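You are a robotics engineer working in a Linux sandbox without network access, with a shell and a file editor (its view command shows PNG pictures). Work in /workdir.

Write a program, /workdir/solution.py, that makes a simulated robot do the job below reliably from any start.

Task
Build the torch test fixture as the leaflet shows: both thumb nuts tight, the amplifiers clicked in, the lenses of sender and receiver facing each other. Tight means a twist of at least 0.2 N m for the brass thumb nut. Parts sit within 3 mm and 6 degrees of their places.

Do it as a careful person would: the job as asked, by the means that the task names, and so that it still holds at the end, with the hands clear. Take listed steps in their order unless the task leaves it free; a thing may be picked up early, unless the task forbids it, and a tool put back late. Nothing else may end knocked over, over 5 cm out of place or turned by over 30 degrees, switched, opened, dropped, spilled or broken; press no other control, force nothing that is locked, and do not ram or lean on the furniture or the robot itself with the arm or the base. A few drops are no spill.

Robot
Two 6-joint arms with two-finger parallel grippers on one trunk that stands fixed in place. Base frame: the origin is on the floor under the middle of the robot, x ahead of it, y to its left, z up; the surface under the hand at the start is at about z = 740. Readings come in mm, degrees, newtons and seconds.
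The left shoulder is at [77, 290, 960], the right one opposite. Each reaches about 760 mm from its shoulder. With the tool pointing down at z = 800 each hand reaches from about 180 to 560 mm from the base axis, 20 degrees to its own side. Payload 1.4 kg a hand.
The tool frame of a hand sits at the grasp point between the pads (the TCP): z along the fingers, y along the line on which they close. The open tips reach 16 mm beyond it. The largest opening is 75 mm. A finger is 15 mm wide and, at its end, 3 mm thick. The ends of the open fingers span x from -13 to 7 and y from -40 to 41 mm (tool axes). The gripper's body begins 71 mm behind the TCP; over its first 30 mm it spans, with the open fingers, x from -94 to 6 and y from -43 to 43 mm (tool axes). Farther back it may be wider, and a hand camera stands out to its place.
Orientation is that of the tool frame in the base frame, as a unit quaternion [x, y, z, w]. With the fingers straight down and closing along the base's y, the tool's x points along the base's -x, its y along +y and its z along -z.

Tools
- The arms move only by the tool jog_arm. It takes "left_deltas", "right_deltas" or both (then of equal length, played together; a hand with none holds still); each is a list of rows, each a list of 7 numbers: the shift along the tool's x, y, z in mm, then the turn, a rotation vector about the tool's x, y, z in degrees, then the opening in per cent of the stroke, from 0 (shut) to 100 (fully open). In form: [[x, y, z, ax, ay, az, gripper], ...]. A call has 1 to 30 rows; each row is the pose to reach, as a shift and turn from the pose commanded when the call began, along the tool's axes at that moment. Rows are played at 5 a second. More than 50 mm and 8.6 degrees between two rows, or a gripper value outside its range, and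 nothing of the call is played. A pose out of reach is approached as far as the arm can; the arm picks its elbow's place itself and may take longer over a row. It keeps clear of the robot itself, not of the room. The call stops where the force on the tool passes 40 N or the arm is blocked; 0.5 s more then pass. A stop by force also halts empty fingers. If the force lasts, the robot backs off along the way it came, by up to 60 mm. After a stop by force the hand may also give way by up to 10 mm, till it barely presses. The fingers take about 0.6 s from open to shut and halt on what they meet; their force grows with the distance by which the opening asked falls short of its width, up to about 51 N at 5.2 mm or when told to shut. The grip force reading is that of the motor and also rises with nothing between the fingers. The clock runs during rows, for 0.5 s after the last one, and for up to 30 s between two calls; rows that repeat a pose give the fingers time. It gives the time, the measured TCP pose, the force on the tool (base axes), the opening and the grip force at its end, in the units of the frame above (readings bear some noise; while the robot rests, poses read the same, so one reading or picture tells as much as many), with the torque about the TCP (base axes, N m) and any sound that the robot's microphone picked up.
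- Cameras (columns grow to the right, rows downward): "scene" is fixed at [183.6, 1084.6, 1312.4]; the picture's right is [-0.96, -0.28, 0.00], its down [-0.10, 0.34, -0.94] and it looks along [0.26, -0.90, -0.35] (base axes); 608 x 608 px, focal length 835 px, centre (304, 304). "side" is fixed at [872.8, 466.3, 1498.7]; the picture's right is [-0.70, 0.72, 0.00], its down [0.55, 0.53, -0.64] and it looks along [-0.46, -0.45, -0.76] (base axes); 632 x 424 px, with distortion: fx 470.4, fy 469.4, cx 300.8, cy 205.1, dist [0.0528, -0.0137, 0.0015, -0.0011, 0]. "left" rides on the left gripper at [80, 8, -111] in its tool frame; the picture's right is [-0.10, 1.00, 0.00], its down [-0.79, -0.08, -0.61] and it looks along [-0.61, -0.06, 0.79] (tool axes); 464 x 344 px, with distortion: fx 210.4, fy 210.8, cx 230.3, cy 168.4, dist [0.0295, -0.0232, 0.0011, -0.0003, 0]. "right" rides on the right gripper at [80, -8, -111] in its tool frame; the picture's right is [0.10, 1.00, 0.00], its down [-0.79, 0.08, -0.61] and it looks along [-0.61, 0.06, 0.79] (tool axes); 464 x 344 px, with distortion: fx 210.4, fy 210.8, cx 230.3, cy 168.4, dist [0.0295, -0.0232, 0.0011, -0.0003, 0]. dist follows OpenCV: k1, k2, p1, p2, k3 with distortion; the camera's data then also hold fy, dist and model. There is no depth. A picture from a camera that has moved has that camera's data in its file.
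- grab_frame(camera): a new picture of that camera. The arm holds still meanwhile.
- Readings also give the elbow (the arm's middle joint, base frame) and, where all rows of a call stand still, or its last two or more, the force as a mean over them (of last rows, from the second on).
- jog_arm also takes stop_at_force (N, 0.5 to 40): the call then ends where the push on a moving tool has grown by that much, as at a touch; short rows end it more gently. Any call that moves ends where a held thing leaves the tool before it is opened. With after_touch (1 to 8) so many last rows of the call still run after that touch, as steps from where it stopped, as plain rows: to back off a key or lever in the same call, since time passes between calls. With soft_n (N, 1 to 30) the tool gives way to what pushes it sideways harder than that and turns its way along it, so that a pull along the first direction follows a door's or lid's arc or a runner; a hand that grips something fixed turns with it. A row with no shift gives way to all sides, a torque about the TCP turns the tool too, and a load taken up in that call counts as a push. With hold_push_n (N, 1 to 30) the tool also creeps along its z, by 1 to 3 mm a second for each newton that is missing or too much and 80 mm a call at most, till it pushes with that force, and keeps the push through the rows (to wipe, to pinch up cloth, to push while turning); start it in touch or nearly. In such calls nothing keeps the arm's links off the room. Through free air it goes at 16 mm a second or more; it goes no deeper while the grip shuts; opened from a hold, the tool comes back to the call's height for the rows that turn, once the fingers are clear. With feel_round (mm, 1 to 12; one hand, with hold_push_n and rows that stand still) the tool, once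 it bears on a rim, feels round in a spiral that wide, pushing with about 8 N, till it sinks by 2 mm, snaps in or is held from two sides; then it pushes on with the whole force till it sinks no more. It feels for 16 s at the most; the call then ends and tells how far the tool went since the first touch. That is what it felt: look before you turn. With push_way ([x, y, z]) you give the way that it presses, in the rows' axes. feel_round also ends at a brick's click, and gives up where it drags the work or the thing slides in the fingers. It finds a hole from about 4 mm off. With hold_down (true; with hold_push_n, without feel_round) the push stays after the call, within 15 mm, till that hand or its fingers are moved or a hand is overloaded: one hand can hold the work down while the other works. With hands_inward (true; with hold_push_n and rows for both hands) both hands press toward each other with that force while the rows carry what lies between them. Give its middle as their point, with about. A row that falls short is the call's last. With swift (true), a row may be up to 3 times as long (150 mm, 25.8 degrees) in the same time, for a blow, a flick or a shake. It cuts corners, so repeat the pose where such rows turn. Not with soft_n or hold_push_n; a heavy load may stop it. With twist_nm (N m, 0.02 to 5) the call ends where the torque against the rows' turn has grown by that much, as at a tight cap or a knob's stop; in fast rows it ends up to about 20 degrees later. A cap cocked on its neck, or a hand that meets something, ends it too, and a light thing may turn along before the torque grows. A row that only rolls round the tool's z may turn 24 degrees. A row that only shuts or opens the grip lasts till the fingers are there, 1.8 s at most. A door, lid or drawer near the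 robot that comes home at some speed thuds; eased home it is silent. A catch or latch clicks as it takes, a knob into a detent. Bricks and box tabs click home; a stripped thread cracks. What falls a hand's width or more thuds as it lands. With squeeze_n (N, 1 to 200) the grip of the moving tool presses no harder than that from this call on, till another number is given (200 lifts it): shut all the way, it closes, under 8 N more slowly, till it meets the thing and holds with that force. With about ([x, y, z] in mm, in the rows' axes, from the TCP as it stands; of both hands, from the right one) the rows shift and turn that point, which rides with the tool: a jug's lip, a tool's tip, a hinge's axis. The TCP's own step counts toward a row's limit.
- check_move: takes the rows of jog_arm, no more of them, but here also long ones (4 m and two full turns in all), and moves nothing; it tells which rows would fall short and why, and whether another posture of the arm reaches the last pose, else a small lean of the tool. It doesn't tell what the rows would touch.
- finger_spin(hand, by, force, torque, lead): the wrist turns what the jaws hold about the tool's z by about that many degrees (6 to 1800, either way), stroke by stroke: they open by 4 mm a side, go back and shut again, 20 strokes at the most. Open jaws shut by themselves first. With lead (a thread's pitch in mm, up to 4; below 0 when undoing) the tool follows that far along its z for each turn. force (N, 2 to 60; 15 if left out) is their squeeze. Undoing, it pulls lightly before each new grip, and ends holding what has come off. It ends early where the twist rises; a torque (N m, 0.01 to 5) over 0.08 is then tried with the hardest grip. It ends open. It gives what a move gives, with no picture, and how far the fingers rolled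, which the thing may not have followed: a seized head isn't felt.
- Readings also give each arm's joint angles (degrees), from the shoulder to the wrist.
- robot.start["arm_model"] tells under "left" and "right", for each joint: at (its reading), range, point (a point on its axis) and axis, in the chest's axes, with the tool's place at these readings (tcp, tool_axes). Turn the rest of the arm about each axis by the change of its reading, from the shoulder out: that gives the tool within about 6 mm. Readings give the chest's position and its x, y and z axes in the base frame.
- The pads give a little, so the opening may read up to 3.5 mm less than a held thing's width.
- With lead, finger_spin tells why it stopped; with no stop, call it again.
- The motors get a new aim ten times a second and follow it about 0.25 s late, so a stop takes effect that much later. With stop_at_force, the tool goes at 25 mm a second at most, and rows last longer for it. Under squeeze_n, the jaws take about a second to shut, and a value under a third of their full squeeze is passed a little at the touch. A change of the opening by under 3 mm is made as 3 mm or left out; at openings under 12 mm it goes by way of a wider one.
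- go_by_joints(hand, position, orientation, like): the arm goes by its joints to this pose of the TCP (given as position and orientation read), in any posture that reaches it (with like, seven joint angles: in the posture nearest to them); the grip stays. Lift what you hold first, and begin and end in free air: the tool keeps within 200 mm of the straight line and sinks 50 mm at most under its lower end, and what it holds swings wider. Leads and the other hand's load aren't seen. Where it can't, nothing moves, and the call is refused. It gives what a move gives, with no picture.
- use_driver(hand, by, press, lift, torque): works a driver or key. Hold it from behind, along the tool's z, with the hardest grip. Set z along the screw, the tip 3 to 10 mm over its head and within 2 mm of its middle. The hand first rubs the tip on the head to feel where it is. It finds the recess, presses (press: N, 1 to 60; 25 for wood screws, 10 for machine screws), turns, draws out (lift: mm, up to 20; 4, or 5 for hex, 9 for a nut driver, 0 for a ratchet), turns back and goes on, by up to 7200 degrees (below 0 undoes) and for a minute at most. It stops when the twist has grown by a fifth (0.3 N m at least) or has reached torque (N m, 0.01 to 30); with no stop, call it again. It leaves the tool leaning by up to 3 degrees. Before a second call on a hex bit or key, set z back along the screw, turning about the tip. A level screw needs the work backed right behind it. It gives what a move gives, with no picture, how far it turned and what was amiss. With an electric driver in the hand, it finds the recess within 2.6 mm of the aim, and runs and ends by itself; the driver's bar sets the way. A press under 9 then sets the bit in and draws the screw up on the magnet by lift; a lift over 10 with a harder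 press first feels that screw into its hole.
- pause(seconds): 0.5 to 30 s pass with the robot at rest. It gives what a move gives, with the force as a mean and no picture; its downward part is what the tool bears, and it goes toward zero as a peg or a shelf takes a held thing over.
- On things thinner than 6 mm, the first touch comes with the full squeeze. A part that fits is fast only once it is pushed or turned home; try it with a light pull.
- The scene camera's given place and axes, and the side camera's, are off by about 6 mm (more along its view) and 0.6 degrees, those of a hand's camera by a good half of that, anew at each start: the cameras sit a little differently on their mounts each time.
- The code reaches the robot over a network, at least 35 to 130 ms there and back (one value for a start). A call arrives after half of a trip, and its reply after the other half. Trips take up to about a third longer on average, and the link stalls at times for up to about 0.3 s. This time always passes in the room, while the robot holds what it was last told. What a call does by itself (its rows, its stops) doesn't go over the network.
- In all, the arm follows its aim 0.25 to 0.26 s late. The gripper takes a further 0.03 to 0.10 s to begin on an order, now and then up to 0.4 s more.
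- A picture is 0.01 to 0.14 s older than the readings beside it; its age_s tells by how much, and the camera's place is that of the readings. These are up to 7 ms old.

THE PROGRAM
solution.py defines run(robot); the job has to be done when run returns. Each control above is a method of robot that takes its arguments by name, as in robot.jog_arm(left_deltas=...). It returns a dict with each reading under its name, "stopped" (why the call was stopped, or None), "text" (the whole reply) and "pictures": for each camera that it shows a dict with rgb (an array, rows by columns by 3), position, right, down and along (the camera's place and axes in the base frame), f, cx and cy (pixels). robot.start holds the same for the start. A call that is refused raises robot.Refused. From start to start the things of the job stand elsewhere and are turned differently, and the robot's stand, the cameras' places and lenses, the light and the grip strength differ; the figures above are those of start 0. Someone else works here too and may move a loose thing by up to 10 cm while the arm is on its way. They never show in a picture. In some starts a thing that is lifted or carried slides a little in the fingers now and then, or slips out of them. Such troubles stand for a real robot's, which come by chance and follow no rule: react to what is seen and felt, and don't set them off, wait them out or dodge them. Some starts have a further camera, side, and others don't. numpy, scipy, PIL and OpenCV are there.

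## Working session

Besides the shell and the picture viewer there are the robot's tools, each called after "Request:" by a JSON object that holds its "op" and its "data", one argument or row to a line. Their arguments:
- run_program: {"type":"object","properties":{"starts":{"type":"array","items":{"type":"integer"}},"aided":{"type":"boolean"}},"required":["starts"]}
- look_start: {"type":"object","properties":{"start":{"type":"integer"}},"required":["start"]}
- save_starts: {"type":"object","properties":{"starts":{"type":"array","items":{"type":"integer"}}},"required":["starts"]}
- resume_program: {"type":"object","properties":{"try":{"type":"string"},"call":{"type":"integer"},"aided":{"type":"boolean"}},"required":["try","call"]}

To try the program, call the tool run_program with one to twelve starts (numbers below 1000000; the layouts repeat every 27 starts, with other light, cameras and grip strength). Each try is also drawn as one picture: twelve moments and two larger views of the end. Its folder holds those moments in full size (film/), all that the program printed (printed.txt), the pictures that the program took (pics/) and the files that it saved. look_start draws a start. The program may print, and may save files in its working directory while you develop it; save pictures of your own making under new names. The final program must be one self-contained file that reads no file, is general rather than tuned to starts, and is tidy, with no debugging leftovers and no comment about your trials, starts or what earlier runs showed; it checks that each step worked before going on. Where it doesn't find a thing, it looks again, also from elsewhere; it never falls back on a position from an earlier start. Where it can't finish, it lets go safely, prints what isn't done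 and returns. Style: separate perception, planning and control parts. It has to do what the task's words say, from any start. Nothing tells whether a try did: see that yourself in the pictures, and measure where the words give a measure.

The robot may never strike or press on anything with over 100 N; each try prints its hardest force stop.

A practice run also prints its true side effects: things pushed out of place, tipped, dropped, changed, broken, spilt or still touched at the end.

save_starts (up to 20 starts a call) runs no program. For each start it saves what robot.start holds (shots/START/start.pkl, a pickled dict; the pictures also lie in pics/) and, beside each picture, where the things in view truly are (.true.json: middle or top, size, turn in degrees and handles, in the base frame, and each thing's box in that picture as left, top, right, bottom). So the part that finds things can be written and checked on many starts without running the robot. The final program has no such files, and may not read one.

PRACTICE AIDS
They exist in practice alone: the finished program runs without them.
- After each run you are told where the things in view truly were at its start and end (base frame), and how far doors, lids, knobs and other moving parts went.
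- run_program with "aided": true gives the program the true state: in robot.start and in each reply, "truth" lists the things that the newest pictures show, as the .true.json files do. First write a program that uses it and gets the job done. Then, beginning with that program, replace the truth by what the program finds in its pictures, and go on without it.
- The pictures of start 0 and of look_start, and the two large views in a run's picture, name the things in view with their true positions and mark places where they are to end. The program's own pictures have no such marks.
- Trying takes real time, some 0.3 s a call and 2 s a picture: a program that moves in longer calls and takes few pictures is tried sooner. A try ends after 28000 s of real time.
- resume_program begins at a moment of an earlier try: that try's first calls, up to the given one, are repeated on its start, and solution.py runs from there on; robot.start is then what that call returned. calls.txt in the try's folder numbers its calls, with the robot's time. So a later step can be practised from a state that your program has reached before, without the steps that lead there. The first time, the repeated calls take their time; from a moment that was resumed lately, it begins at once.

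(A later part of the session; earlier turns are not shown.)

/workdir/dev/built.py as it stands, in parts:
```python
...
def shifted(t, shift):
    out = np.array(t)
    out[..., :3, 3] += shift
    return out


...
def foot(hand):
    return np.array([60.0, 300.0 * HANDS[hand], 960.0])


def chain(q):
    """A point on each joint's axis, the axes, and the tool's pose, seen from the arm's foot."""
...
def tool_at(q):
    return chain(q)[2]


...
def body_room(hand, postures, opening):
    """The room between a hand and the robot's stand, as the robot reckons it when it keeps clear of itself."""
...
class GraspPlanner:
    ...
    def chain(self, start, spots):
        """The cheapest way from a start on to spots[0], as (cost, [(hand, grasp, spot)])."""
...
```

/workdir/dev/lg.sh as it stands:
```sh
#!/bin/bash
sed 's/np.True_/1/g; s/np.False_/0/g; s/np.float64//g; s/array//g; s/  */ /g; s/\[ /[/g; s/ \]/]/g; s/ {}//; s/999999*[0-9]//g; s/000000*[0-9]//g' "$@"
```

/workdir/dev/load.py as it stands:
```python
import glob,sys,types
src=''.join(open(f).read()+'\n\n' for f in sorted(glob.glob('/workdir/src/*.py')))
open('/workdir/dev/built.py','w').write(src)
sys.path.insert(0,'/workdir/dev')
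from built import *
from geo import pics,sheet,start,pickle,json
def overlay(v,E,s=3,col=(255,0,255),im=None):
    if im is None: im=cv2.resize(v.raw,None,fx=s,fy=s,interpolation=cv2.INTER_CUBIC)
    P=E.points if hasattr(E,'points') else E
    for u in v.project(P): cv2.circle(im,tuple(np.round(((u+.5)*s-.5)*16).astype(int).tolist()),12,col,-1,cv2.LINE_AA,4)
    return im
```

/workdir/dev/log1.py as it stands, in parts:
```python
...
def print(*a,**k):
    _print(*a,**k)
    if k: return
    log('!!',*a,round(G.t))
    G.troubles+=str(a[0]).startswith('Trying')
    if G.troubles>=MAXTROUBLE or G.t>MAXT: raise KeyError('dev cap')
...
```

Request:
{"op": "run_program", "data": {
  "starts": [168,170,175,179,181,184,185,186],
  "aided": true
}}

```text
start 168: the program ran to its end; ended at 75 s after 39 calls; force stops 0; side effects: none; picture: runs/028_start168/film.png
truly, at the start (base frame, mm): buffer middle [194.0, 351.0, 747.0], turned 90.0 degrees; buffer middle [196.0, 197.0, 750.0], turned -128.0 degrees; buffer middle [411.0, 271.0, 758.0], turned 139.0 degrees; buffer middle [462.0, 394.0, 758.0], turned 115.0 degrees; nest plate middle [260.0, 110.0, 764.0], turned -90.0 degrees; barrel holder middle [285.0, 251.0, 784.0], turned 145.0 degrees; head nest middle [212.0, 272.0, 762.0], turned 109.0 degrees; setting gauge middle [536.0, -6.0, 756.0], turned 90.0 degrees; acrylic post middle [342.0, -64.0, 781.0], turned -143.0 degrees; beam sender middle [189.0, -123.0, 756.0], turned -80.0 degrees; acrylic post middle [547.0, 158.0, 749.0], turned 126.0 degrees; beam receiver middle [323.0, 35.0, 761.0], turned 34.0 degrees; brass thumb nut middle [489.0, 313.0, 757.0], turned 18.0 degrees; brass thumb nut middle [403.0, 416.0, 753.0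], turned -4.0 degrees; fibre amplifier middle [421.0, -110.0, 755.0], turned -97.0 degrees; fibre amplifier middle [372.0, -145.0, 755.0], turned -135.0 degrees
truly, at the end (base frame, mm): buffer middle [194.0, 351.0, 747.0], turned 90.0 degrees; buffer middle [196.0, 197.0, 750.0], turned -128.0 degrees; buffer middle [411.0, 271.0, 758.0], turned 139.0 degrees; buffer middle [462.0, 394.0, 758.0], turned 115.0 degrees; nest plate middle [260.0, 110.0, 764.0], turned -90.0 degrees; barrel holder middle [285.0, 251.0, 784.0], turned 145.0 degrees; head nest middle [212.0, 272.0, 762.0], turned 109.0 degrees; setting gauge middle [536.0, -6.0, 756.0], turned 90.0 degrees; acrylic post middle [342.0, -64.0, 781.0], turned -143.0 degrees; beam sender middle [189.0, -123.0, 756.0], turned -80.0 degrees; acrylic post middle [547.0, 158.0, 749.0], turned 126.0 degrees; beam receiver middle [323.0, 35.0, 761.0], turned 34.0 degrees; brass thumb nut middle [489.0, 313.0, 757.0], turned 18.0 degrees; brass thumb nut middle [403.0, 416.0, 753.0], turned -4.0 degrees; fibre amplifier middle [421.0, -110.0, 755.0], turned -97.0 degrees; fibre amplifier middle [372.0, -145.0, 755.0], turned -135.0 degrees
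Stopping: refused: it found no way there; nothing moved
Could not clear away: refused: it found no way there; nothing moved
Not done: buffer, buffer, buffer, buffer, nest plate, brass thumb nut, brass thumb nut, fibre amplifier, fibre amplifier, head nest, barrel holder, setting gauge, acrylic post, acrylic post, beam receiver, beam sender

start 170: the program ran to its end; ended at 1989 s after 1067 calls; force stops 0; side effects: none; picture: runs/028_start170/film.png
truly, at the start (base frame, mm): buffer middle [422.0, 92.0, 758.0], turned 81.0 degrees; buffer middle [502.0, 223.0, 758.0], turned 85.0 degrees; buffer middle [503.0, 310.0, 750.0], turned -15.0 degrees; buffer middle [424.0, 261.0, 758.0], turned -177.0 degrees; nest plate middle [360.0, 10.0, 764.0], turned -90.0 degrees; barrel holder middle [577.0, 277.0, 784.0], turned -44.0 degrees; head nest middle [360.0, 153.0, 762.0], turned -90.0 degrees; setting gauge middle [654.0, -361.0, 757.0], turned -94.0 degrees; acrylic post middle [640.0, -76.0, 749.0], turned 96.0 degrees; beam sender middle [348.0, -305.0, 752.0], turned 102.0 degrees; acrylic post middle [357.0, -168.0, 781.0], turned 40.0 degrees; beam receiver middle [481.0, -191.0, 761.0], turned -151.0 degrees; brass thumb nut middle [424.0, 46.0, 757.0], turned -147.0 degrees; brass thumb nut middle [392.0, 221.0, 757.0], turned 126.0 degrees; fibre amplifier middle [420.0, -279.0, 755.0], turned 166.0 degrees; fibre amplifier middle [298.0, 150.0, 752.0], turned -68.0 degrees
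truly, at the end (base frame, mm): buffer middle [509.0, 125.0, 772.0], turned 70.0 degrees; buffer middle [543.0, 125.0, 772.0], turned 85.0 degrees; buffer middle [509.0, -24.0, 772.0], turned 165.0 degrees; nest plate middle [526.0, 51.0, 786.0], turned -90.0 degrees; barrel holder middle [525.0, 79.0, 814.0], turned -101.0 degrees; head nest middle [525.0, 23.0, 792.0], turned -82.0 degrees; setting gauge middle [525.0, 80.0, 841.0], turned -157.0 degrees; acrylic post middle [477.0, -90.0, 795.0], turned 0.0 degrees; beam sender middle [480.0, -90.0, 829.0], turned -90.0 degrees; acrylic post middle [543.0, -89.0, 795.0], turned 0.0 degrees; beam receiver middle [539.0, -89.0, 829.0], turned 90.0 degrees; brass thumb nut middle [543.0, -25.0, 799.0], turned -148.0 degrees; brass thumb nut middle [509.0, 125.0, 799.0], turned 144.0 degrees; fibre amplifier middle [468.0, 25.0, 776.0], turned 90.0 degrees; fibre amplifier middle [468.0, 95.0, 776.0], turned -90.0 degrees; teal work t-shirt middle [433.0, 507.0, 770.0], its own corners (two of the hem, then the upper outer ends) [[373.0, 506.0, 741.0], [450.0, 569.0, 746.0], [505.0, 605.0, 741.0], [332.0, 545.0, 741.0]], the middle of its top edge [522.0, 603.0, 745.0], 19% lying open
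Trying again: the buffer is not where it was
The fixture is built.

start 175: the program ran to its end; ended at 2380 s after 1288 calls; force stops 0; side effects: none; picture: runs/028_start175/film.png
truly, at the start (base frame, mm): buffer middle [426.0, 261.0, 750.0], turned 93.0 degrees; buffer middle [648.0, 47.0, 750.0], turned 152.0 degrees; buffer middle [440.0, 143.0, 758.0], turned -130.0 degrees; buffer middle [392.0, 262.0, 747.0], turned -5.0 degrees; nest plate middle [410.0, -40.0, 764.0], turned -90.0 degrees; barrel holder middle [639.0, 240.0, 784.0], turned 31.0 degrees; head nest middle [402.0, 90.0, 762.0], turned 100.0 degrees; setting gauge middle [405.0, -243.0, 794.0], turned -169.0 degrees; acrylic post middle [612.0, -368.0, 749.0], turned 88.0 degrees; beam sender middle [590.0, -208.0, 761.0], turned -89.0 degrees; acrylic post middle [463.0, -208.0, 781.0], turned -44.0 degrees; beam receiver middle [369.0, -170.0, 761.0], turned 35.0 degrees; brass thumb nut middle [476.0, 223.0, 757.0], turned 18.0 degrees; brass thumb nut middle [470.0, 34.0, 757.0], turned -114.0 degrees; fibre amplifier middle [453.0, -327.0, 755.0], turned 38.0 degrees; fibre amplifier middle [344.0, -273.0, 752.0], turned -45.0 degrees
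truly, at the end (base frame, mm): buffer middle [593.0, 75.0, 772.0], turned 16.0 degrees; buffer middle [560.0, 75.0, 772.0], turned 143.0 degrees; buffer middle [559.0, -75.0, 772.0], turned -153.0 degrees; nest plate middle [576.0, 0.0, 786.0], turned -90.0 degrees; barrel holder middle [577.0, 28.0, 814.0], turned 5.0 degrees; head nest middle [576.0, -28.0, 792.0], turned 61.0 degrees; setting gauge middle [576.0, 28.0, 841.0], turned -158.0 degrees; acrylic post middle [528.0, -140.0, 795.0], turned -89.0 degrees; beam sender middle [531.0, -140.0, 829.0], turned -89.0 degrees; acrylic post middle [593.0, -140.0, 795.0], turned -90.0 degrees; beam receiver middle [590.0, -140.0, 829.0], turned 90.0 degrees; brass thumb nut middle [559.0, 75.0, 799.0], turned -30.0 degrees; brass thumb nut middle [593.0, -75.0, 799.0], turned 63.0 degrees; fibre amplifier middle [518.0, 45.0, 776.0], turned 90.0 degrees; fibre amplifier middle [518.0, -25.0, 776.0], turned 90.0 degrees; teal work t-shirt middle [483.0, 457.0, 770.0], its own corners (two of the hem, then the upper outer ends) [[423.0, 456.0, 741.0], [500.0, 520.0, 746.0], [555.0, 555.0, 741.0], [382.0, 495.0, 741.0]], the middle of its top edge [572.0, 553.0, 745.0], 19% lying open
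Trying again: stopped in row 6 (right hand): the held thing left the tool; the commanded pose is now the measured one
Trying again: the beam receiver does not go in
The fixture is built.

start 179: the program ran to its end; ended at 2649 s after 1439 calls; force stops 0; side effects: none; picture: runs/028_start179/film.png
truly, at the start (base frame, mm): buffer middle [405.0, 259.0, 750.0], turned -115.0 degrees; buffer middle [487.0, 270.0, 747.0], turned -7.0 degrees; buffer middle [350.0, 246.0, 750.0], turned -3.0 degrees; buffer middle [463.0, 34.0, 758.0], turned 180.0 degrees; nest plate middle [410.0, -40.0, 764.0], turned -90.0 degrees; barrel holder middle [439.0, 183.0, 784.0], turned 16.0 degrees; head nest middle [439.0, 120.0, 762.0], turned -90.0 degrees; setting gauge middle [480.0, -251.0, 794.0], turned -52.0 degrees; acrylic post middle [568.0, -280.0, 781.0], turned 83.0 degrees; beam sender middle [343.0, -297.0, 752.0], turned 41.0 degrees; acrylic post middle [431.0, -216.0, 781.0], turned -45.0 degrees; beam receiver middle [325.0, -127.0, 752.0], turned -162.0 degrees; brass thumb nut middle [662.0, 132.0, 753.0], turned -106.0 degrees; brass thumb nut middle [555.0, 126.0, 757.0], turned -136.0 degrees; fibre amplifier middle [566.0, -339.0, 753.0], turned -153.0 degrees; fibre amplifier middle [653.0, 61.0, 752.0], turned 148.0 degrees
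truly, at the end (base frame, mm): buffer middle [559.0, 75.0, 772.0], turned -74.0 degrees; buffer middle [593.0, 75.0, 772.0], turned -3.0 degrees; buffer middle [559.0, -75.0, 772.0], turned -179.0 degrees; nest plate middle [576.0, -1.0, 786.0], turned -90.0 degrees; barrel holder middle [575.0, 27.0, 814.0], turned 11.0 degrees; head nest middle [575.0, -28.0, 792.0], turned -97.0 degrees; setting gauge middle [575.0, 27.0, 841.0], turned -22.0 degrees; acrylic post middle [593.0, -140.0, 795.0], turned 90.0 degrees; beam sender middle [531.0, -140.0, 829.0], turned -89.0 degrees; acrylic post middle [527.0, -140.0, 795.0], turned -90.0 degrees; beam receiver middle [590.0, -140.0, 829.0], turned 90.0 degrees; brass thumb nut middle [593.0, -75.0, 799.0], turned -160.0 degrees; brass thumb nut middle [560.0, 75.0, 799.0], turned -147.0 degrees; fibre amplifier middle [518.0, -25.0, 776.0], turned 90.0 degrees; fibre amplifier middle [518.0, 45.0, 776.0], turned 90.0 degrees; teal work t-shirt middle [483.0, 457.0, 770.0], its own corners (two of the hem, then the upper outer ends) [[423.0, 456.0, 741.0], [500.0, 519.0, 746.0], [555.0, 555.0, 741.0], [382.0, 495.0, 741.0]], the middle of its top edge [572.0, 553.0, 745.0], 19% lying open
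Trying again: the fingers do not get down to the part
Trying again: the head nest is not where it was
Trying again: the fingers do not get down to the part
Trying again: a move fell short
Trying again: a move fell short
The fixture is built.

start 181: the program ran to its end; ended at 2205 s after 1199 calls; force stops 0; side effects: none; picture: runs/028_start181/film.png
truly, at the start (base frame, mm): buffer middle [474.0, 211.0, 750.0], turned -172.0 degrees; buffer middle [433.0, 73.0, 758.0], turned -175.0 degrees; buffer middle [415.0, 118.0, 758.0], turned 0.0 degrees; buffer middle [492.0, 67.0, 758.0], turned -84.0 degrees; nest plate middle [410.0, -90.0, 764.0], turned -90.0 degrees; barrel holder middle [629.0, 187.0, 784.0], turned -21.0 degrees; head nest middle [347.0, 103.0, 758.0], turned 117.0 degrees; setting gauge middle [375.0, -211.0, 794.0], turned 103.0 degrees; acrylic post middle [653.0, -289.0, 773.0], turned -17.0 degrees; beam sender middle [481.0, -301.0, 761.0], turned 129.0 degrees; acrylic post middle [498.0, -435.0, 752.0], turned 9.0 degrees; beam receiver middle [578.0, -253.0, 761.0], turned 100.0 degrees; brass thumb nut middle [600.0, 82.0, 757.0], turned -1.0 degrees; brass thumb nut middle [434.0, 171.0, 757.0], turned -65.0 degrees; fibre amplifier middle [374.0, -280.0, 755.0], turned 5.0 degrees; fibre amplifier middle [657.0, -200.0, 751.0], turned 73.0 degrees
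truly, at the end (base frame, mm): buffer middle [593.0, -126.0, 772.0], turned 117.0 degrees; buffer middle [594.0, 25.0, 772.0], turned -165.0 degrees; buffer middle [559.0, -125.0, 772.0], turned -43.0 degrees; buffer middle [559.0, 25.0, 772.0], turned -77.0 degrees; nest plate middle [576.0, -50.0, 786.0], turned -90.0 degrees; barrel holder middle [576.0, -22.0, 814.0], turned -35.0 degrees; head nest middle [576.0, -78.0, 792.0], turned 55.0 degrees; setting gauge middle [575.0, -22.0, 841.0], turned 78.0 degrees; acrylic post middle [593.0, -190.0, 795.0], turned 1.0 degrees; beam sender middle [531.0, -190.0, 829.0], turned -90.0 degrees; acrylic post middle [527.0, -190.0, 795.0], turned 0.0 degrees; beam receiver middle [589.0, -190.0, 829.0], turned 91.0 degrees; brass thumb nut middle [593.0, -125.0, 799.0], turned -64.0 degrees; brass thumb nut middle [559.0, 25.0, 799.0], turned -100.0 degrees; fibre amplifier middle [518.0, -75.0, 776.0], turned 90.0 degrees; fibre amplifier middle [518.0, -5.0, 776.0], turned 90.0 degrees
Trying again: the buffer is not where it was
Trying again: stopped in row 6 (right hand): the held thing left the tool; the commanded pose is now the measured one
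The fixture is built.

start 184: the program ran to its end; ended at 2044 s after 1092 calls; force stops 0; side effects: none; picture: runs/028_start184/film.png
truly, at the start (base frame, mm): buffer middle [557.0, 104.0, 747.0], turned 93.0 degrees; buffer middle [376.0, 99.0, 758.0], turned 91.0 degrees; buffer middle [555.0, -1.0, 747.0], turned 93.0 degrees; buffer middle [381.0, 316.0, 747.0], turned 175.0 degrees; nest plate middle [310.0, 10.0, 764.0], turned -90.0 degrees; barrel holder middle [284.0, 267.0, 784.0], turned -34.0 degrees; head nest middle [310.0, 153.0, 762.0], turned -90.0 degrees; setting gauge middle [398.0, -232.0, 794.0], turned 152.0 degrees; acrylic post middle [374.0, 33.0, 781.0], turned 38.0 degrees; beam sender middle [281.0, -128.0, 761.0], turned 148.0 degrees; acrylic post middle [531.0, -292.0, 773.0], turned -32.0 degrees; beam receiver middle [409.0, -160.0, 761.0], turned -134.0 degrees; brass thumb nut middle [460.0, 295.0, 757.0], turned -12.0 degrees; brass thumb nut middle [470.0, 214.0, 757.0], turned -139.0 degrees; fibre amplifier middle [256.0, -256.0, 754.0], turned -52.0 degrees; fibre amplifier middle [555.0, -127.0, 752.0], turned 132.0 degrees
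truly, at the end (base frame, mm): buffer middle [460.0, 125.0, 772.0], turned -174.0 degrees; buffer middle [459.0, -24.0, 772.0], turned 92.0 degrees; buffer middle [494.0, 126.0, 772.0], turned 144.0 degrees; nest plate middle [476.0, 51.0, 786.0], turned -90.0 degrees; barrel holder middle [475.0, 78.0, 814.0], turned -87.0 degrees; head nest middle [475.0, 23.0, 792.0], turned -154.0 degrees; setting gauge middle [475.0, 78.0, 841.0], turned -178.0 degrees; acrylic post middle [493.0, -89.0, 795.0], turned 0.0 degrees; beam sender middle [431.0, -90.0, 829.0], turned -90.0 degrees; acrylic post middle [427.0, -89.0, 795.0], turned 0.0 degrees; beam receiver middle [489.0, -90.0, 829.0], turned 91.0 degrees; brass thumb nut middle [459.0, 125.0, 799.0], turned -70.0 degrees; brass thumb nut middle [493.0, -25.0, 799.0], turned 174.0 degrees; fibre amplifier middle [418.0, 25.0, 776.0], turned 90.0 degrees; fibre amplifier middle [418.0, 95.0, 776.0], turned 90.0 degrees; teal work t-shirt middle [383.0, 507.0, 770.0], its own corners (two of the hem, then the upper outer ends) [[323.0, 506.0, 741.0], [400.0, 570.0, 746.0], [455.0, 605.0, 741.0], [282.0, 545.0, 741.0]], the middle of its top edge [472.0, 603.0, 745.0], 19% lying open
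Trying again: a move fell short
The fixture is built.

start 185: the program ran to its end; ended at 2131 s after 1158 calls; force stops 0; side effects: none; picture: runs/028_start185/film.png
truly, at the start (base frame, mm): buffer middle [516.0, 122.0, 758.0], turned 34.0 degrees; buffer middle [584.0, 120.0, 758.0], turned 3.0 degrees; buffer middle [438.0, 92.0, 758.0], turned -9.0 degrees; buffer middle [447.0, 243.0, 758.0], turned -24.0 degrees; nest plate middle [410.0, -40.0, 764.0], turned -90.0 degrees; barrel holder middle [675.0, 154.0, 764.0], turned 89.0 degrees; head nest middle [367.0, 112.0, 762.0], turned -72.0 degrees; setting gauge middle [557.0, -405.0, 762.0], turned 37.0 degrees; acrylic post middle [443.0, -278.0, 781.0], turned 27.0 degrees; beam sender middle [574.0, -288.0, 761.0], turned -117.0 degrees; acrylic post middle [599.0, -344.0, 773.0], turned 0.0 degrees; beam receiver middle [657.0, -300.0, 753.0], turned -106.0 degrees; brass thumb nut middle [574.0, 211.0, 757.0], turned -123.0 degrees; brass thumb nut middle [390.0, 246.0, 757.0], turned 143.0 degrees; fibre amplifier middle [423.0, -328.0, 755.0], turned -81.0 degrees; fibre amplifier middle [353.0, -284.0, 753.0], turned -139.0 degrees
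truly, at the end (base frame, mm): buffer middle [559.0, 75.0, 772.0], turned 70.0 degrees; buffer middle [559.0, -75.0, 772.0], turned -30.0 degrees; buffer middle [593.0, 75.0, 772.0], turned -34.0 degrees; nest plate middle [576.0, 0.0, 786.0], turned -90.0 degrees; barrel holder middle [576.0, 28.0, 814.0], turned 42.0 degrees; head nest middle [576.0, -28.0, 792.0], turned -83.0 degrees; setting gauge middle [575.0, 27.0, 841.0], turned 178.0 degrees; acrylic post middle [593.0, -140.0, 795.0], turned 0.0 degrees; beam sender middle [531.0, -140.0, 829.0], turned -90.0 degrees; acrylic post middle [527.0, -140.0, 795.0], turned 0.0 degrees; beam receiver middle [589.0, -140.0, 829.0], turned 91.0 degrees; brass thumb nut middle [593.0, -75.0, 799.0], turned -167.0 degrees; brass thumb nut middle [559.0, 75.0, 799.0], turned 95.0 degrees; fibre amplifier middle [518.0, -25.0, 776.0], turned 90.0 degrees; fibre amplifier middle [518.0, 45.0, 776.0], turned 89.0 degrees
The fixture is built.

start 186: the program ran to its end; ended at 178 s after 85 calls; force stops 0; side effects: none; picture: runs/028_start186/film.png
truly, at the start (base frame, mm): buffer middle [202.0, 111.0, 750.0], turned -118.0 degrees; buffer middle [322.0, 155.0, 758.0], turned -152.0 degrees; buffer middle [503.0, 21.0, 750.0], turned 23.0 degrees; buffer middle [220.0, 326.0, 758.0], turned -92.0 degrees; nest plate middle [260.0, 60.0, 764.0], turned -90.0 degrees; barrel holder middle [307.0, 348.0, 784.0], turned -38.0 degrees; head nest middle [260.0, 203.0, 762.0], turned -90.0 degrees; setting gauge middle [304.0, -165.0, 794.0], turned -40.0 degrees; acrylic post middle [252.0, -244.0, 773.0], turned -42.0 degrees; beam sender middle [185.0, -18.0, 753.0], turned 61.0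 degrees; acrylic post middle [321.0, -23.0, 781.0], turned 157.0 degrees; beam receiver middle [389.0, -154.0, 761.0], turned -170.0 degrees; brass thumb nut middle [398.0, 245.0, 757.0], turned -180.0 degrees; brass thumb nut middle [509.0, 329.0, 753.0], turned -84.0 degrees; fibre amplifier middle [201.0, -82.0, 753.0], turned 161.0 degrees; fibre amplifier middle [351.0, -237.0, 753.0], turned -79.0 degrees
truly, at the end (base frame, mm): buffer middle [202.0, 111.0, 750.0], turned -118.0 degrees; buffer middle [322.0, 155.0, 758.0], turned -152.0 degrees; buffer middle [503.0, 21.0, 750.0], turned 23.0 degrees; buffer middle [220.0, 326.0, 758.0], turned -92.0 degrees; nest plate middle [260.0, 60.0, 764.0], turned -90.0 degrees; barrel holder middle [307.0, 348.0, 784.0], turned -38.0 degrees; head nest middle [260.0, 203.0, 762.0], turned -90.0 degrees; setting gauge middle [304.0, -165.0, 794.0], turned -40.0 degrees; acrylic post middle [252.0, -244.0, 773.0], turned -42.0 degrees; beam sender middle [185.0, -18.0, 753.0], turned 61.0 degrees; acrylic post middle [321.0, -23.0, 781.0], turned 157.0 degrees; beam receiver middle [389.0, -154.0, 761.0], turned -170.0 degrees; brass thumb nut middle [398.0, 245.0, 757.0], turned -180.0 degrees; brass thumb nut middle [509.0, 329.0, 753.0], turned -84.0 degrees; fibre amplifier middle [201.0, -82.0, 753.0], turned 161.0 degrees; fibre amplifier middle [351.0, -237.0, 753.0], turned -79.0 degrees
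Trying again: a move fell short
Trying again: refused: it found no way there; nothing moved
Trying again: refused: it found no way there; nothing moved
Trying again: refused: it found no way there; nothing moved
Trying again: refused: it found no way there; nothing moved
Trying again: refused: it found no way there; nothing moved
Trying again: refused: it found no way there; nothing moved
Trying again: refused: it found no way there; nothing moved
Trying again: refused: it found no way there; nothing moved
Trying again: refused: it found no way there; nothing moved
Trying again: refused: it found no way there; nothing moved
Trying again: refused: it found no way there; nothing moved
Stopping: the buffer could not be fitted
Could not clear away: refused: it found no way there; nothing moved
Not done: buffer, buffer, buffer, buffer, nest plate, brass thumb nut, brass thumb nut, fibre amplifier, fibre amplifier, head nest, barrel holder, setting gauge, acrylic post, acrylic post, beam receiver, beam sender
```

```bash
cd /workdir; dev/lg.sh runs/028_start168/log.txt; tail -22 runs/028_start168/calls.txt | cut -c1-330; echo; dev/lg.sh runs/028_start186/log.txt | tail -42 | head -24; sed -n 52,66p runs/028_start186/calls.txt | cut -c1-330
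```

```text
calibrate left True 11111111 64.5
 SHORT left hand out of reach, approached as far as the arm can: row 1 (row 1: the arm would meet the robot's body; short by 14.0 mm and 2.0 degrees) 74.7
 glide a move fell short left from [0.8 -27.6 150 26.9 0.6 0.7] to [15.0 -35.0 100 80.0 0.0 0.0] at [0.9 -27.6 150 28.7 0.3 0.6] travel park
!! Stopping: refused: it found no way there; nothing moved 75
 recover 74.7
!! Could not clear away: refused: it found no way there; nothing moved 75
!! Not done: buffer, buffer, buffer, buffer, nest plate, brass thumb nut, brass thumb nut, fibre amplifier, fibre amplifier, head nest, barrel holder, setting gauge, acrylic post, acrylic post, beam receiver, beam sender 75
END 74.7 calls 39 | wall 86 cpu 16 rob 49 pic 10/11
16 34.8 s pause
17 35.9 s pause
18 36.0 s grab_frame
19 38.9 s jog_arm
20 39.9 s pause
21 41.0 s pause
22 41.1 s grab_frame
23 43.4 s jog_arm
24 44.5 s pause
25 44.6 s grab_frame
26 48.6 s jog_arm
27 52.2 s jog_arm
28 53.3 s pause
29 53.4 s grab_frame
30 58.0 s jog_arm
31 59.2 s pause
32 60.4 s pause
33 60.5 s grab_frame
34 63.4 s jog_arm
35 64.5 s pause
36 64.6 s grab_frame
37 74.7 s jog_arm

 nut ([-11.7 185 757] 1.73 28.03 TRUE[-0.3 -0.2 -0.1] t0/0 y-180)
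 nut ([100 270 753] 1.08 9.77 TRUE[-1.5 -0.8 -0.0] t90/90 y-84)
 buff ([93.8 -37.9 750] 1.22 99 TRUE[-0.8 -1.1 -0.0] t0/0 y23)
 buff ([-190 266 758] 1.24 99 TRUE[-0.2 -0.3 -0.0] t0/0 y-92)
 buff ([-87.7 94.8 758] 1.42 99 TRUE[-0.3 0.2 -0.0] t0/0 y-152)
 buff ([-209 51.5 750] 1.19 99 TRUE[0.6 -0.5 -0.0] t0/0 y-118)
 gaug ([-106 -226 794] 1.32 99 TRUE[-0.1 0.8 0.0] t0/0 y-40)
 hold ([-103 288 784] 1.8 65.25 TRUE[-0.3 -0.2 -0.0] t0/0 y-38)
 post ([-89.0 -83.4 781] 1.94 99 TRUE[-0.0 0.4 -0.0] t0/0 y157)
 post ([-158 -304 773] 1.15 99 TRUE[-0.1 0.5 -0.0] t0/0 y-42)
SET UP 163.3 (scene side) | wall 359 cpu 84 rob 92 pic 19/20
== buff [-1.0 -35.0] t 163 call 72 | wall 378 cpu 91 rob 92 pic 19/20
 SHORT right hand out of reach, approached as far as the arm can: row 2 (row 2: the arm would meet the robot's body; short by 17.0 mm and 2.0 degrees) 175.9
 glide a move fell short right from [63.4 41.8 111 52.0 30.7 -47.0] to [-15.0 -35.0 100 80.0 0.0 0.0] at [63.5 38.4 110 57.5 30.7 -47.1] travel park
!! Trying again: a move fell short 176
 recover 175.9
!! Trying again: refused: it found no way there; nothing moved 176
 recover 175.9
!! Trying again: refused: it found no way there; nothing moved 176
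 recover 175.9
!! Trying again: refused: it found no way there; nothing moved 176
 recover 175.9
!! Trying again: refused: it found no way there; nothing moved 176
 recover 175.9
52 97.0 s pause
53 97.2 s grab_frame
54 99.5 s jog_arm
55 100.7 s pause
56 100.8 s grab_frame
57 105.5 s jog_arm
58 109.8 s jog_arm
59 111.0 s pause
60 111.2 s grab_frame
61 115.7 s jog_arm
62 116.8 s pause
63 118.0 s pause
64 118.1 s grab_frame
65 122.6 s jog_arm
66 123.8 s pause
```

```bash
cd /workdir/dev; export OMP_NUM_THREADS=1; cat > m2.py <<'EOF'
from cs import *
import sys
for run,n in (('028_start168',1),('028_start186',1)):
    M=pickle.load(open(f'/workdir/runs/{run}/moves.pkl','rb'))
    for m in M[-3:]:
        print(run,m['call'],m['hand'],m['by'],'q0',m['q0'],'aim0',m['aim0'],'q1',m.get('q1'))
        A=np.array(m['aims'],float); h=m['hand']
        print('  room q0',body_room(h,m['q0'][None],75),'aims',body_room(h,A,75)[:8], 'all min',body_room(h,A,75).min())
        print('  first aims',A[:3]); T=shifted(tool_at(A[:3]),foot(h)); print('  tcp',T[:,:3,3], 'wrist',chain(A[:3])[0][:,3:5]+foot(h))
EOF
python3 m2.py; grep -h "SHORT" ../runs/02[0-8]*/log.txt | cut -c1-200 | sort | uniq -c | sort -rn | head -40
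```

```text
028_start168 29 left ['set_up', 'survey', 'face', 'travel', 'follow'] q0 [  0.9  12.6 116.1  20.1  -0.2  -0.8] aim0 [  0.7  12.5 115.8  21.3  -0.   -0.1] q1 [-24.9  21.5 103.7  29.5 -17.7 -34.2]
  room q0 [32.] aims [32. 32. 32. 32. 32. 32. 32. 32.] all min 32.0
  first aims [[  0.9   9.2 114.2  26.5  -0.2  -0.8]
 [  0.8   3.2 112.2  39.5  -0.2  -0.8]
 [  0.8  -2.1 110.5  46.6  -0.2  -0.8]]
  tcp [[442.1 305.7 905.6]
 [403.6 305.1 936.3]
 [383.4 304.8 967.1]] wrist [[[ 359.8  304.5 1135.6]
  [ 396.8  305.  1071.6]]

 [[ 341.8  304.2 1172.6]
  [ 373.1  304.6 1105.5]]

 [[ 321.8  303.9 1203.5]
  [ 353.   304.3 1136.5]]]
028_start168 33 left ['set_up', 'survey', 'face', 'travel', 'follow'] q0 [-24.9  21.4 103.7  29.7 -17.7 -34.2] aim0 [-24.6  21.  103.6  30.5 -17.9 -34.1] q1 [  0.8 -27.6 150.3  26.9   0.6   0.8]
  room q0 [32.] aims [32.  32.  32.  32.  32.  32.  32.  22.4] all min 18.389423370361328
  first aims [[-23.1  17.4 106.9  28.5 -15.1 -29.9]
 [-19.1  10.  114.1  27.8 -10.7 -21.5]
 [-15.6   3.5 120.4  27.4  -8.3 -16.9]]
  tcp [[446.6 158.9 892. ]
 [423.5 189.8 900.9]
 [401.4 216.3 905.4]] wrist [[[ 368.2  168.4 1123.2]
  [ 399.3  155.1 1057.4]]

 [[ 345.7  200.8 1132.2]
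  [ 378.7  189.3 1067. ]]

 [[ 322.9  226.4 1136.6]
  [ 357.1  216.8 1071.6]]]
028_start168 36 left ['face', 'travel', 'park', 'travel', 'follow'] q0 [  0.8 -27.6 150.3  26.9   0.6   0.7] aim0 [  1.1 -27.6 150.2  27.   -0.1  -0.2] q1 [  0.9 -27.6 150.1  28.7   0.3   0.6]
  room q0 [19.3] aims [13.5  9.5  7.3 14.1 17.3 32.  32.  32. ] all min 7.335178375244141
  first aims [[  0.8 -28.8 145.7  35.3   0.6   0.7]
 [  0.8 -29.9 137.4  46.7   0.6   0.7]
 [  0.8 -31.  130.2  54.3   0.6   0.7]]
  tcp [[271.4 301.9 900.7]
 [265.2 301.8 936.9]
 [263.3 301.8 971.9]] wrist [[[ 198.5  302.  1133.9]
  [ 232.9  302.5 1068.4]]

 [[ 200.1  302.  1172.4]
  [ 232.3  302.5 1105.8]]

 [[ 195.3  302.  1206.5]
  [ 228.4  302.4 1140.3]]]
028_start186 64 right ['set_up', 'survey', 'face', 'travel', 'follow'] q0 [41.5 45.7 64.8 50.5 23.7 49.8] aim0 [41.3 45.1 64.8 51.  23.8 49.9] q1 [ 25.    0.4 125.1  34.4  -6.5 -17.5]
  room q0 [32.] aims [32. 32. 32. 32. 32. 32. 32. 32.] all min 32.0
  first aims [[41.5 43.8 61.2 56.1 23.7 49.8]
 [41.5 43.5 55.5 65.6 23.7 49.8]
 [41.5 43.5 55.1 61.7 23.7 49.8]]
  tcp [[462.5   8.3 908.5]
 [450.2  -2.5 933.7]
 [463.5   9.3 939. ]] wrist [[[ 400.6    1.8 1144.6]
  [ 418.5   17.6 1074.6]]

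 [[ 399.2    0.5 1172.4]
  [ 413.9   13.5 1101.1]]

 [[ 399.     0.3 1174.3]
  [ 417.7   16.9 1104.6]]]
028_start186 68 right ['confirm', 'study', 'face', 'travel', 'follow'] q0 [ 24.9   0.4 125.   34.6  -6.4 -17.5] aim0 [ 24.9   0.2 124.7  35.6  -6.  -16.8] q1 [ 63.4  41.8 110.8  51.7  30.7 -47. ]
  room q0 [32.] aims [32. 32. 32. 32. 32. 32. 32. 32.] all min 12.389495849609375
  first aims [[ 24.9  -0.8 123.6  36.3  -6.4 -17.5]
 [ 24.9  -0.9 123.5  36.3  -6.4 -17.5]
 [ 26.4   1.8 123.   37.9  -3.7 -19.8]]
  tcp [[ 330.9 -167.9  901.7]
 [ 331.4 -167.6  902.5]
 [ 326.9 -172.4  891.1]] wrist [[[ 291.  -192.5 1141.6]
  [ 314.9 -181.4 1072.4]]

 [[ 291.  -192.6 1142.3]
  [ 315.  -181.4 1073.2]]

 [[ 296.1 -183.  1133.4]
  [ 315.9 -173.2 1062.8]]]
028_start186 72 right ['hover_over', 'travel', 'park', 'travel', 'follow'] q0 [ 63.4  41.8 110.8  52.   30.7 -47. ] aim0 [ 63.3  41.4 110.7  52.5  30.  -46.6] q1 [ 63.5  38.4 110.3  57.5  30.7 -47.1]
  room q0 [14.9] aims [15.7 15.9 29.2 30.1 32.  32.  32.  32. ] all min 15.711700439453125
  first aims [[ 63.4  38.5 109.3  57.4  30.7 -47. ]
 [ 63.4  33.2 107.8  68.3  30.7 -47. ]
 [ 63.4  29.3 106.7  72.5  30.7 -47. ]]
  tcp [[ 274.  -123.9  822.6]
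 [ 268.5 -134.9  868. ]
 [ 268.3 -135.4  893.6]] wrist [[[ 223.8   27.   991.4]
  [ 209.7   -1.1  924.4]]

 [[ 223.6   26.7 1028.2]
  [ 207.4   -5.7  963.7]]

 [[ 222.3   24.2 1055.6]
  [ 206.5   -7.4  990.6]]]
      1    SHORT right hand out of reach, approached as far as the arm can: row 7 (row 7: the arm would meet the robot's body; short by 13.0 mm and 0.0 degrees) 2309.3
      1    SHORT right hand out of reach, approached as far as the arm can: row 2 (row 2: the arm would meet the robot's body; short by 4.0 mm and 1.0 degrees) 2536.6
      1    SHORT right hand out of reach, approached as far as the arm can: row 2 (row 2: the arm would meet the robot's body; short by 17.0 mm and 2.0 degrees) 175.9
      1    SHORT right hand out of reach, approached as far as the arm can: row 1 (row 1: the arm would meet the robot's body; short by 8.0 mm and 2.0 degrees) 2142
      1    SHORT right hand out of reach, approached as far as the arm can: row 1 (row 1: the arm would meet the robot's body; short by 12.0 mm and 0.0 degrees) 2143.5
      1    SHORT right hand out of reach, approached as far as the arm can: row 1 (row 1: the arm would meet the robot's body; short by 12.0 mm and 0.0 degrees) 2142.8
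      1    SHORT right hand out of reach, approached as far as the arm can: row 1 (row 1: the arm would meet the robot's body; short by 11.0 mm and 0.0 degrees) 2144.3
      1    SHORT right hand out of reach, approached as far as the arm can: row 1 (row 1: the arm can't take that pose from this posture; short by 0.0 mm and 4.0 degrees) 1129.2
      1    SHORT left hand out of reach, approached as far as the arm can: row 1 (row 1: the arm would meet the robot's body; short by 5.0 mm and 2.0 degrees) 1162.6
      1    SHORT left hand out of reach, approached as far as the arm can: row 1 (row 1: the arm would meet the robot's body; short by 14.0 mm and 2.0 degrees) 74.7
```

```bash
cd /workdir; for s in 170 175 179 181 184 185; do echo "--- $s"; dev/lg.sh runs/028_start$s/log.txt | grep -n -B6 -A2 '^!! Try' | cut -c1-230; done
```

```text
--- 170
22-SET UP 125.2 (scene side) | wall 325 cpu 76 rob 77 pic 18/19
23-== buff [-1.0 -35.0] t 125 call 68 | wall 343 cpu 82 rob 77 pic 18/19
24- sight#2 buff Rss b 0.61 sh 0.32 lead 99 moved [0.1 -0.1 0.0] 0 TRUE[-20.0 59.9 -0.0] t0/0 y65
25- sight#3 buff R b 0.86 sh 0.4 lead 99 moved [0.1 -0.1 0.0] 0 TRUE[-20.0 59.9 -0.0] t0/0 y65
26- sight#4 buff RR b 0.58 sh 0.31 lead 99 moved [0.1 -0.1 0.0] 0 TRUE[-20.0 59.9 -0.0] t0/0 y65
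27- sight#5 buff RRR b 0.41 sh 0.25 lead 99 moved [0.1 -0.1 0.0] 0 TRUE[-20.0 59.9 -0.0] t0/0 y65
28:!! Trying again: the buffer is not where it was 178
29- recover 177.9
30-== buff [-1.0 -35.0] t 180 call 87 | wall 382 cpu 88 rob 101 pic 23/25
--- 175
139- pick right [-89.7 74.1 757] cost 2.56 tilt 30 w 26 
140- at grasp [0.3 -2.5 1.0] [-0.1 -0.1 0.1] n 3
141- held#36 1 [0.1 0.1 -1.3 -0.0 1.1 -0.0] TRUE[1.0 0.9 -0.9] t0/1 y-115
142- holding 24.6 None
143- STOP stopped in row 6 (right hand): the held thing left the tool; the commanded pose is now the measured one 871 call 434
144- glide stopped in row 6 (right hand): right from [39.9 48.5 82.2 19.5 1.6 -1.3] to [23.3 56.0 56.7 36.0 -0.9 -5.7] at [39.3 43.3 74.6 32.6 1.2 -1.9] travel carry
145:!! Trying again: stopped in row 6 (right hand): the held thing left the tool; the commanded pose is now the measured one 871
146- recover 871
147-== nut [33.0 -35.0] t 875 call 437 | wall 1156 cpu 114 rob 811 pic 71/108
--
360- sight#102 post Rss b 1.19 sh 0.48 lead 99 moved [0.4 0.4 0.3] 2 TRUE[0.4 -0.0 -0.3] t0/0 y-90
361- peck 0 trim [-2.0 -0.3 0.0] 3 down 832.87 end [-4.4 -1.4 0.5 1.2 -2.5 -0.6] sag [-0.8 -0.0 -0.1] c 1176
362- peck 0 trim [-3.1 -2.0 -0.3] 3 down 832.87 end [-4.6 -2.5 -11.1 1.0 0.5 -0.3] sag [-0.6 -0.0 -0.1] c 1184
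363- held#103 1 [-0.6 0.1 -0.0 -0.1 -1.4 -0.1] TRUE[2.7 0.4 -0.5] t5/3 y91
364- carried True to [-170 -260 761] tilt 28 over 14.68
365- sight#104 rece Rss b 1.48 sh 0.61 lead 1 moved [0.9 -0.1 -0.0] 0 TRUE[1.2 -0.5 -0.0] t0/0 y90
366:!! Trying again: the beam receiver does not go in 2239
367- recover 2238.8
368- sight none
--- 179
69- sight#22 buff Lss b 1.37 sh 0.51 lead 99 moved [0.1 -0.1 -0.0] 0 TRUE[-0.1 0.1 0.0] t0/0 y-73
70- SEATED buff [0.0 -0.0 0.0] 0 TRUE[0.0 0.0 0.0] t0/0 y-73
71-== buff [33.0 -35.0] t 411 call 207 | wall 614 cpu 107 rob 293 pic 39/58
72- sight#23 buff Lss b 1.04 sh 0.35 lead 99 moved [-0.7 0.2 -0.0] 4 TRUE[0.3 -0.8 -1.0] t90/90 y-7
73- pick left [-73.3 311 748] cost 6.29 tilt 5 w 16 
74- close_in failed left [1.4 -1.1 5.5] q [-7.2 45.7 90.5 42.1 6.3 89.3] want [-0.0 0.5 0.5 -1.0 -0.3 -0.0] call 217
75:!! Trying again: the fingers do not get down to the part 428
76- recover 427.8
77-== buff [33.0 -35.0] t 430 call 218 | wall 630 cpu 108 rob 305 pic 41/61
--
305- SEATED ampl [-0.1 0.2 0.0] 0 TRUE[-0.2 0.0 0.5] t0/0 y90
306-== nest [16.0 12.0] t 1896 call 991 | wall 2310 cpu 188 rob 1796 pic 151/244
307- sight#89 nest Rss b 0.58 sh 0.31 lead 50 moved [0.9 -0.7 -1.6] 1 TRUE[66.4 40.2 -0.1] t0/0 y-85
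308- sight#90 nest R b 0.71 sh 0.35 lead 47 moved [0.9 -0.7 -1.6] 1 TRUE[66.4 40.2 -0.1] t0/0 y-85
309- sight#91 nest RR b 0.55 sh 0.3 lead 55 moved [-0.0 0.0 0.1] 1 TRUE[67.3 39.4 -1.8] t0/2 y-85
310- sight#92 nest RRL b 0.36 sh 0.24 lead 47 moved [-0.0 0.0 0.1] 1 TRUE[67.3 39.4 -1.8] t0/2 y-85
311:!! Trying again: the head nest is not where it was 1936
312- recover 1936.4
313-== nest [16.0 12.0] t 1939 call 1011 | wall 2343 cpu 191 rob 1822 pic 155/250
--
380- sight#117 post Rss b 1.74 sh 0.7 lead 99 moved [0.1 -0.1 -0.3] 0 TRUE[-0.3 -0.6 0.3] t0/0 y-90
381- SEATED post [0.1 -0.1 0.0] 0 TRUE[-0.2 -0.7 0.0] t0/0 y-90
382-== rece [33.3 -100] t 2269 call 1224 | wall 2688 cpu 211 rob 2110 pic 193/313
383- sight#118 rece rss b 1.37 sh 0.41 lead 19 moved [0.0 -0.4 -0.0] 0 TRUE[0.2 1.2 -0.3] t90/90 y-162
384- pick right [-235 -91.2 752] cost 6.04 tilt 40 w 26 
385- close_in failed right [-2.4 1.0 8.7] q [50.3 62.6 77.3 72.5 23.4 -31.3] want [-0.2 1.1 0.3 -0.9 -0.0 -0.1] call 1234
386:!! Trying again: the fingers do not get down to the part 2289
387- recover 2288.6
388- sight none
--
391-== rece [33.3 -100] t 2298 call 1239 | wall 2719 cpu 215 rob 2135 pic 195/317
392- sight#121 rece Rss b 1.26 sh 0.43 lead 22 moved [0.0 -0.0 0.0] 0 TRUE[0.2 1.2 -0.3] t90/90 y-162
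393- pick right [-235 -91.2 752] cost 6.26 tilt 50 w 30.6 
394- SHORT right hand out of reach, approached as far as the arm can: row 7 (row 7: the arm would meet the robot's body; short by 13.0 mm and 0.0 degrees) 2309.3
395- glide a move fell short right from [48.7 -8.3 146 4.8 37.3 39.4] to [49.4 14.6 155 -26.3 36.9 39.1] at [49.2 6.0 151 -18.3 37.0 39.5] reach close_in
396- close_in failed right [62.1 -15.5 35.1] q [49.2 6.0 151 -18.3 37.0 39.5] want [0.3 17.6 3.8 -17.5 -0.0 -0.3] call 1246
397:!! Trying again: a move fell short 2309
398- recover 2309.3
399- sight none
--
433- pick right [-219 -254 752] cost 5.68 tilt 45 w 30.6 
434- at grasp [-1.2 -1.0 0.2] [-0.1 -0.8 -0.1] n 4
435- held#138 1 [0.5 0.5 -0.2 -0.1 0.3 0.4] TRUE[1.2 0.1 0.4] t90/90 y31
436- holding 30.4 None
437- SHORT right hand out of reach, approached as far as the arm can: row 2 (row 2: the arm would meet the robot's body; short by 4.0 mm and 1.0 degrees) 2536.6
438- glide a move fell short right from [-12.9 7.5 163 -27.3 -27.2 -33.1] to [42.3 41.9 117 22.3 46.0 -87.5] at [-12.9 -5.3 159 -4.4 -27.1 -33.0] travel carry
439:!! Trying again: a move fell short 2537
440- recover 2536.6
441-== send [-32.8 -100] t 2539 call 1378 | wall 3016 cpu 238 rob 2387 pic 217/351
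--- 181
28-SET UP 187.8 (scene side) | wall 374 cpu 81 rob 115 pic 21/25
29-== buff [-1.0 -35.0] t 188 call 88 | wall 380 cpu 84 rob 115 pic 21/25
30- sight#8 buff Rss b 0.77 sh 0.37 lead 99 moved [0.2 -0.2 -0.0] 0 TRUE[-17.9 45.0 -0.0] t0/0 y0
31- sight#9 buff R b 0.92 sh 0.42 lead 99 moved [0.2 -0.2 -0.0] 0 TRUE[-17.9 45.0 -0.0] t0/0 y0
32- sight#10 buff RR b 0.63 sh 0.33 lead 99 moved [0.2 -0.2 -0.0] 0 TRUE[-17.9 45.0 -0.0] t0/0 y0
33- sight#11 buff RRR b 0.44 sh 0.26 lead 99 moved [0.2 -0.2 -0.0] 0 TRUE[-17.9 45.0 -0.0] t0/0 y0
34:!! Trying again: the buffer is not where it was 222
35- recover 222.3
36-== buff [-1.0 -35.0] t 224 call 107 | wall 407 cpu 88 rob 134 pic 25/31
--
280-== gaug [16.0 68.0] t 1742 call 904 | wall 2210 cpu 144 rob 1776 pic 132/216
281- sight#76 gaug Rss b 1.17 sh 0.38 lead 99 moved [0.0 0.1 -0.0] 0 TRUE[0.5 0.2 0.0] t0/0 y103
282- pick right [-185 -121 794] cost 2.34 tilt 35 w 22.4 
283- at grasp [-0.3 -0.5 0.3] [-0.0 -0.1 -0.0] n 5
284- STOP stopped in row 6 (right hand): the held thing left the tool; the commanded pose is now the measured one 1764.7 call 918
285- glide stopped in row 6 (right hand): right from [16.2 1.7 143 -0.3 -0.1 -0.1] to [16.2 -3.0 143 2.0 -0.1 -0.1] at [16.2 -3.6 143 2.1 -0.2 -0.1] withdraw pick
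286:!! Trying again: stopped in row 6 (right hand): the held thing left the tool; the commanded pose is now the measured one 1765
287- recover 1764.7
288- sight none
--- 184
160- stroke 152 0 e0 ([1.4 1.4 0.5] 2) mz -0.12 op 25.2 z 800.38 1066
161- stroke 151 0 e0 ([1.4 -1.4 2.3] 1) mz -0.14 op 25.1 z 799.96 1081
162- stroke 151 0 e0 ([0.3 -2.5 0.5] 1) mz -0.11 op 24.8 z 799.54 1096
163- stroke 151 0 e0 ([-0.7 -2.9 0.9] 1) mz -0.14 op 24.8 z 799.12 1112
164- STOP stopped in row 20 (right hand): the torque grew by the amount asked; the commanded pose is now the measured one 1127.7 call 529
165- SHORT right hand out of reach, approached as far as the arm can: row 1 (row 1: the arm can't take that pose from this posture; short by 0.0 mm and 4.0 degrees) 1129.2
166:!! Trying again: a move fell short 1129
167- recover 1129.2
168-== nut [33.0 -35.0] t 1132 call 532 | wall 1394 cpu 133 rob 1008 pic 83/123
--- 185
```

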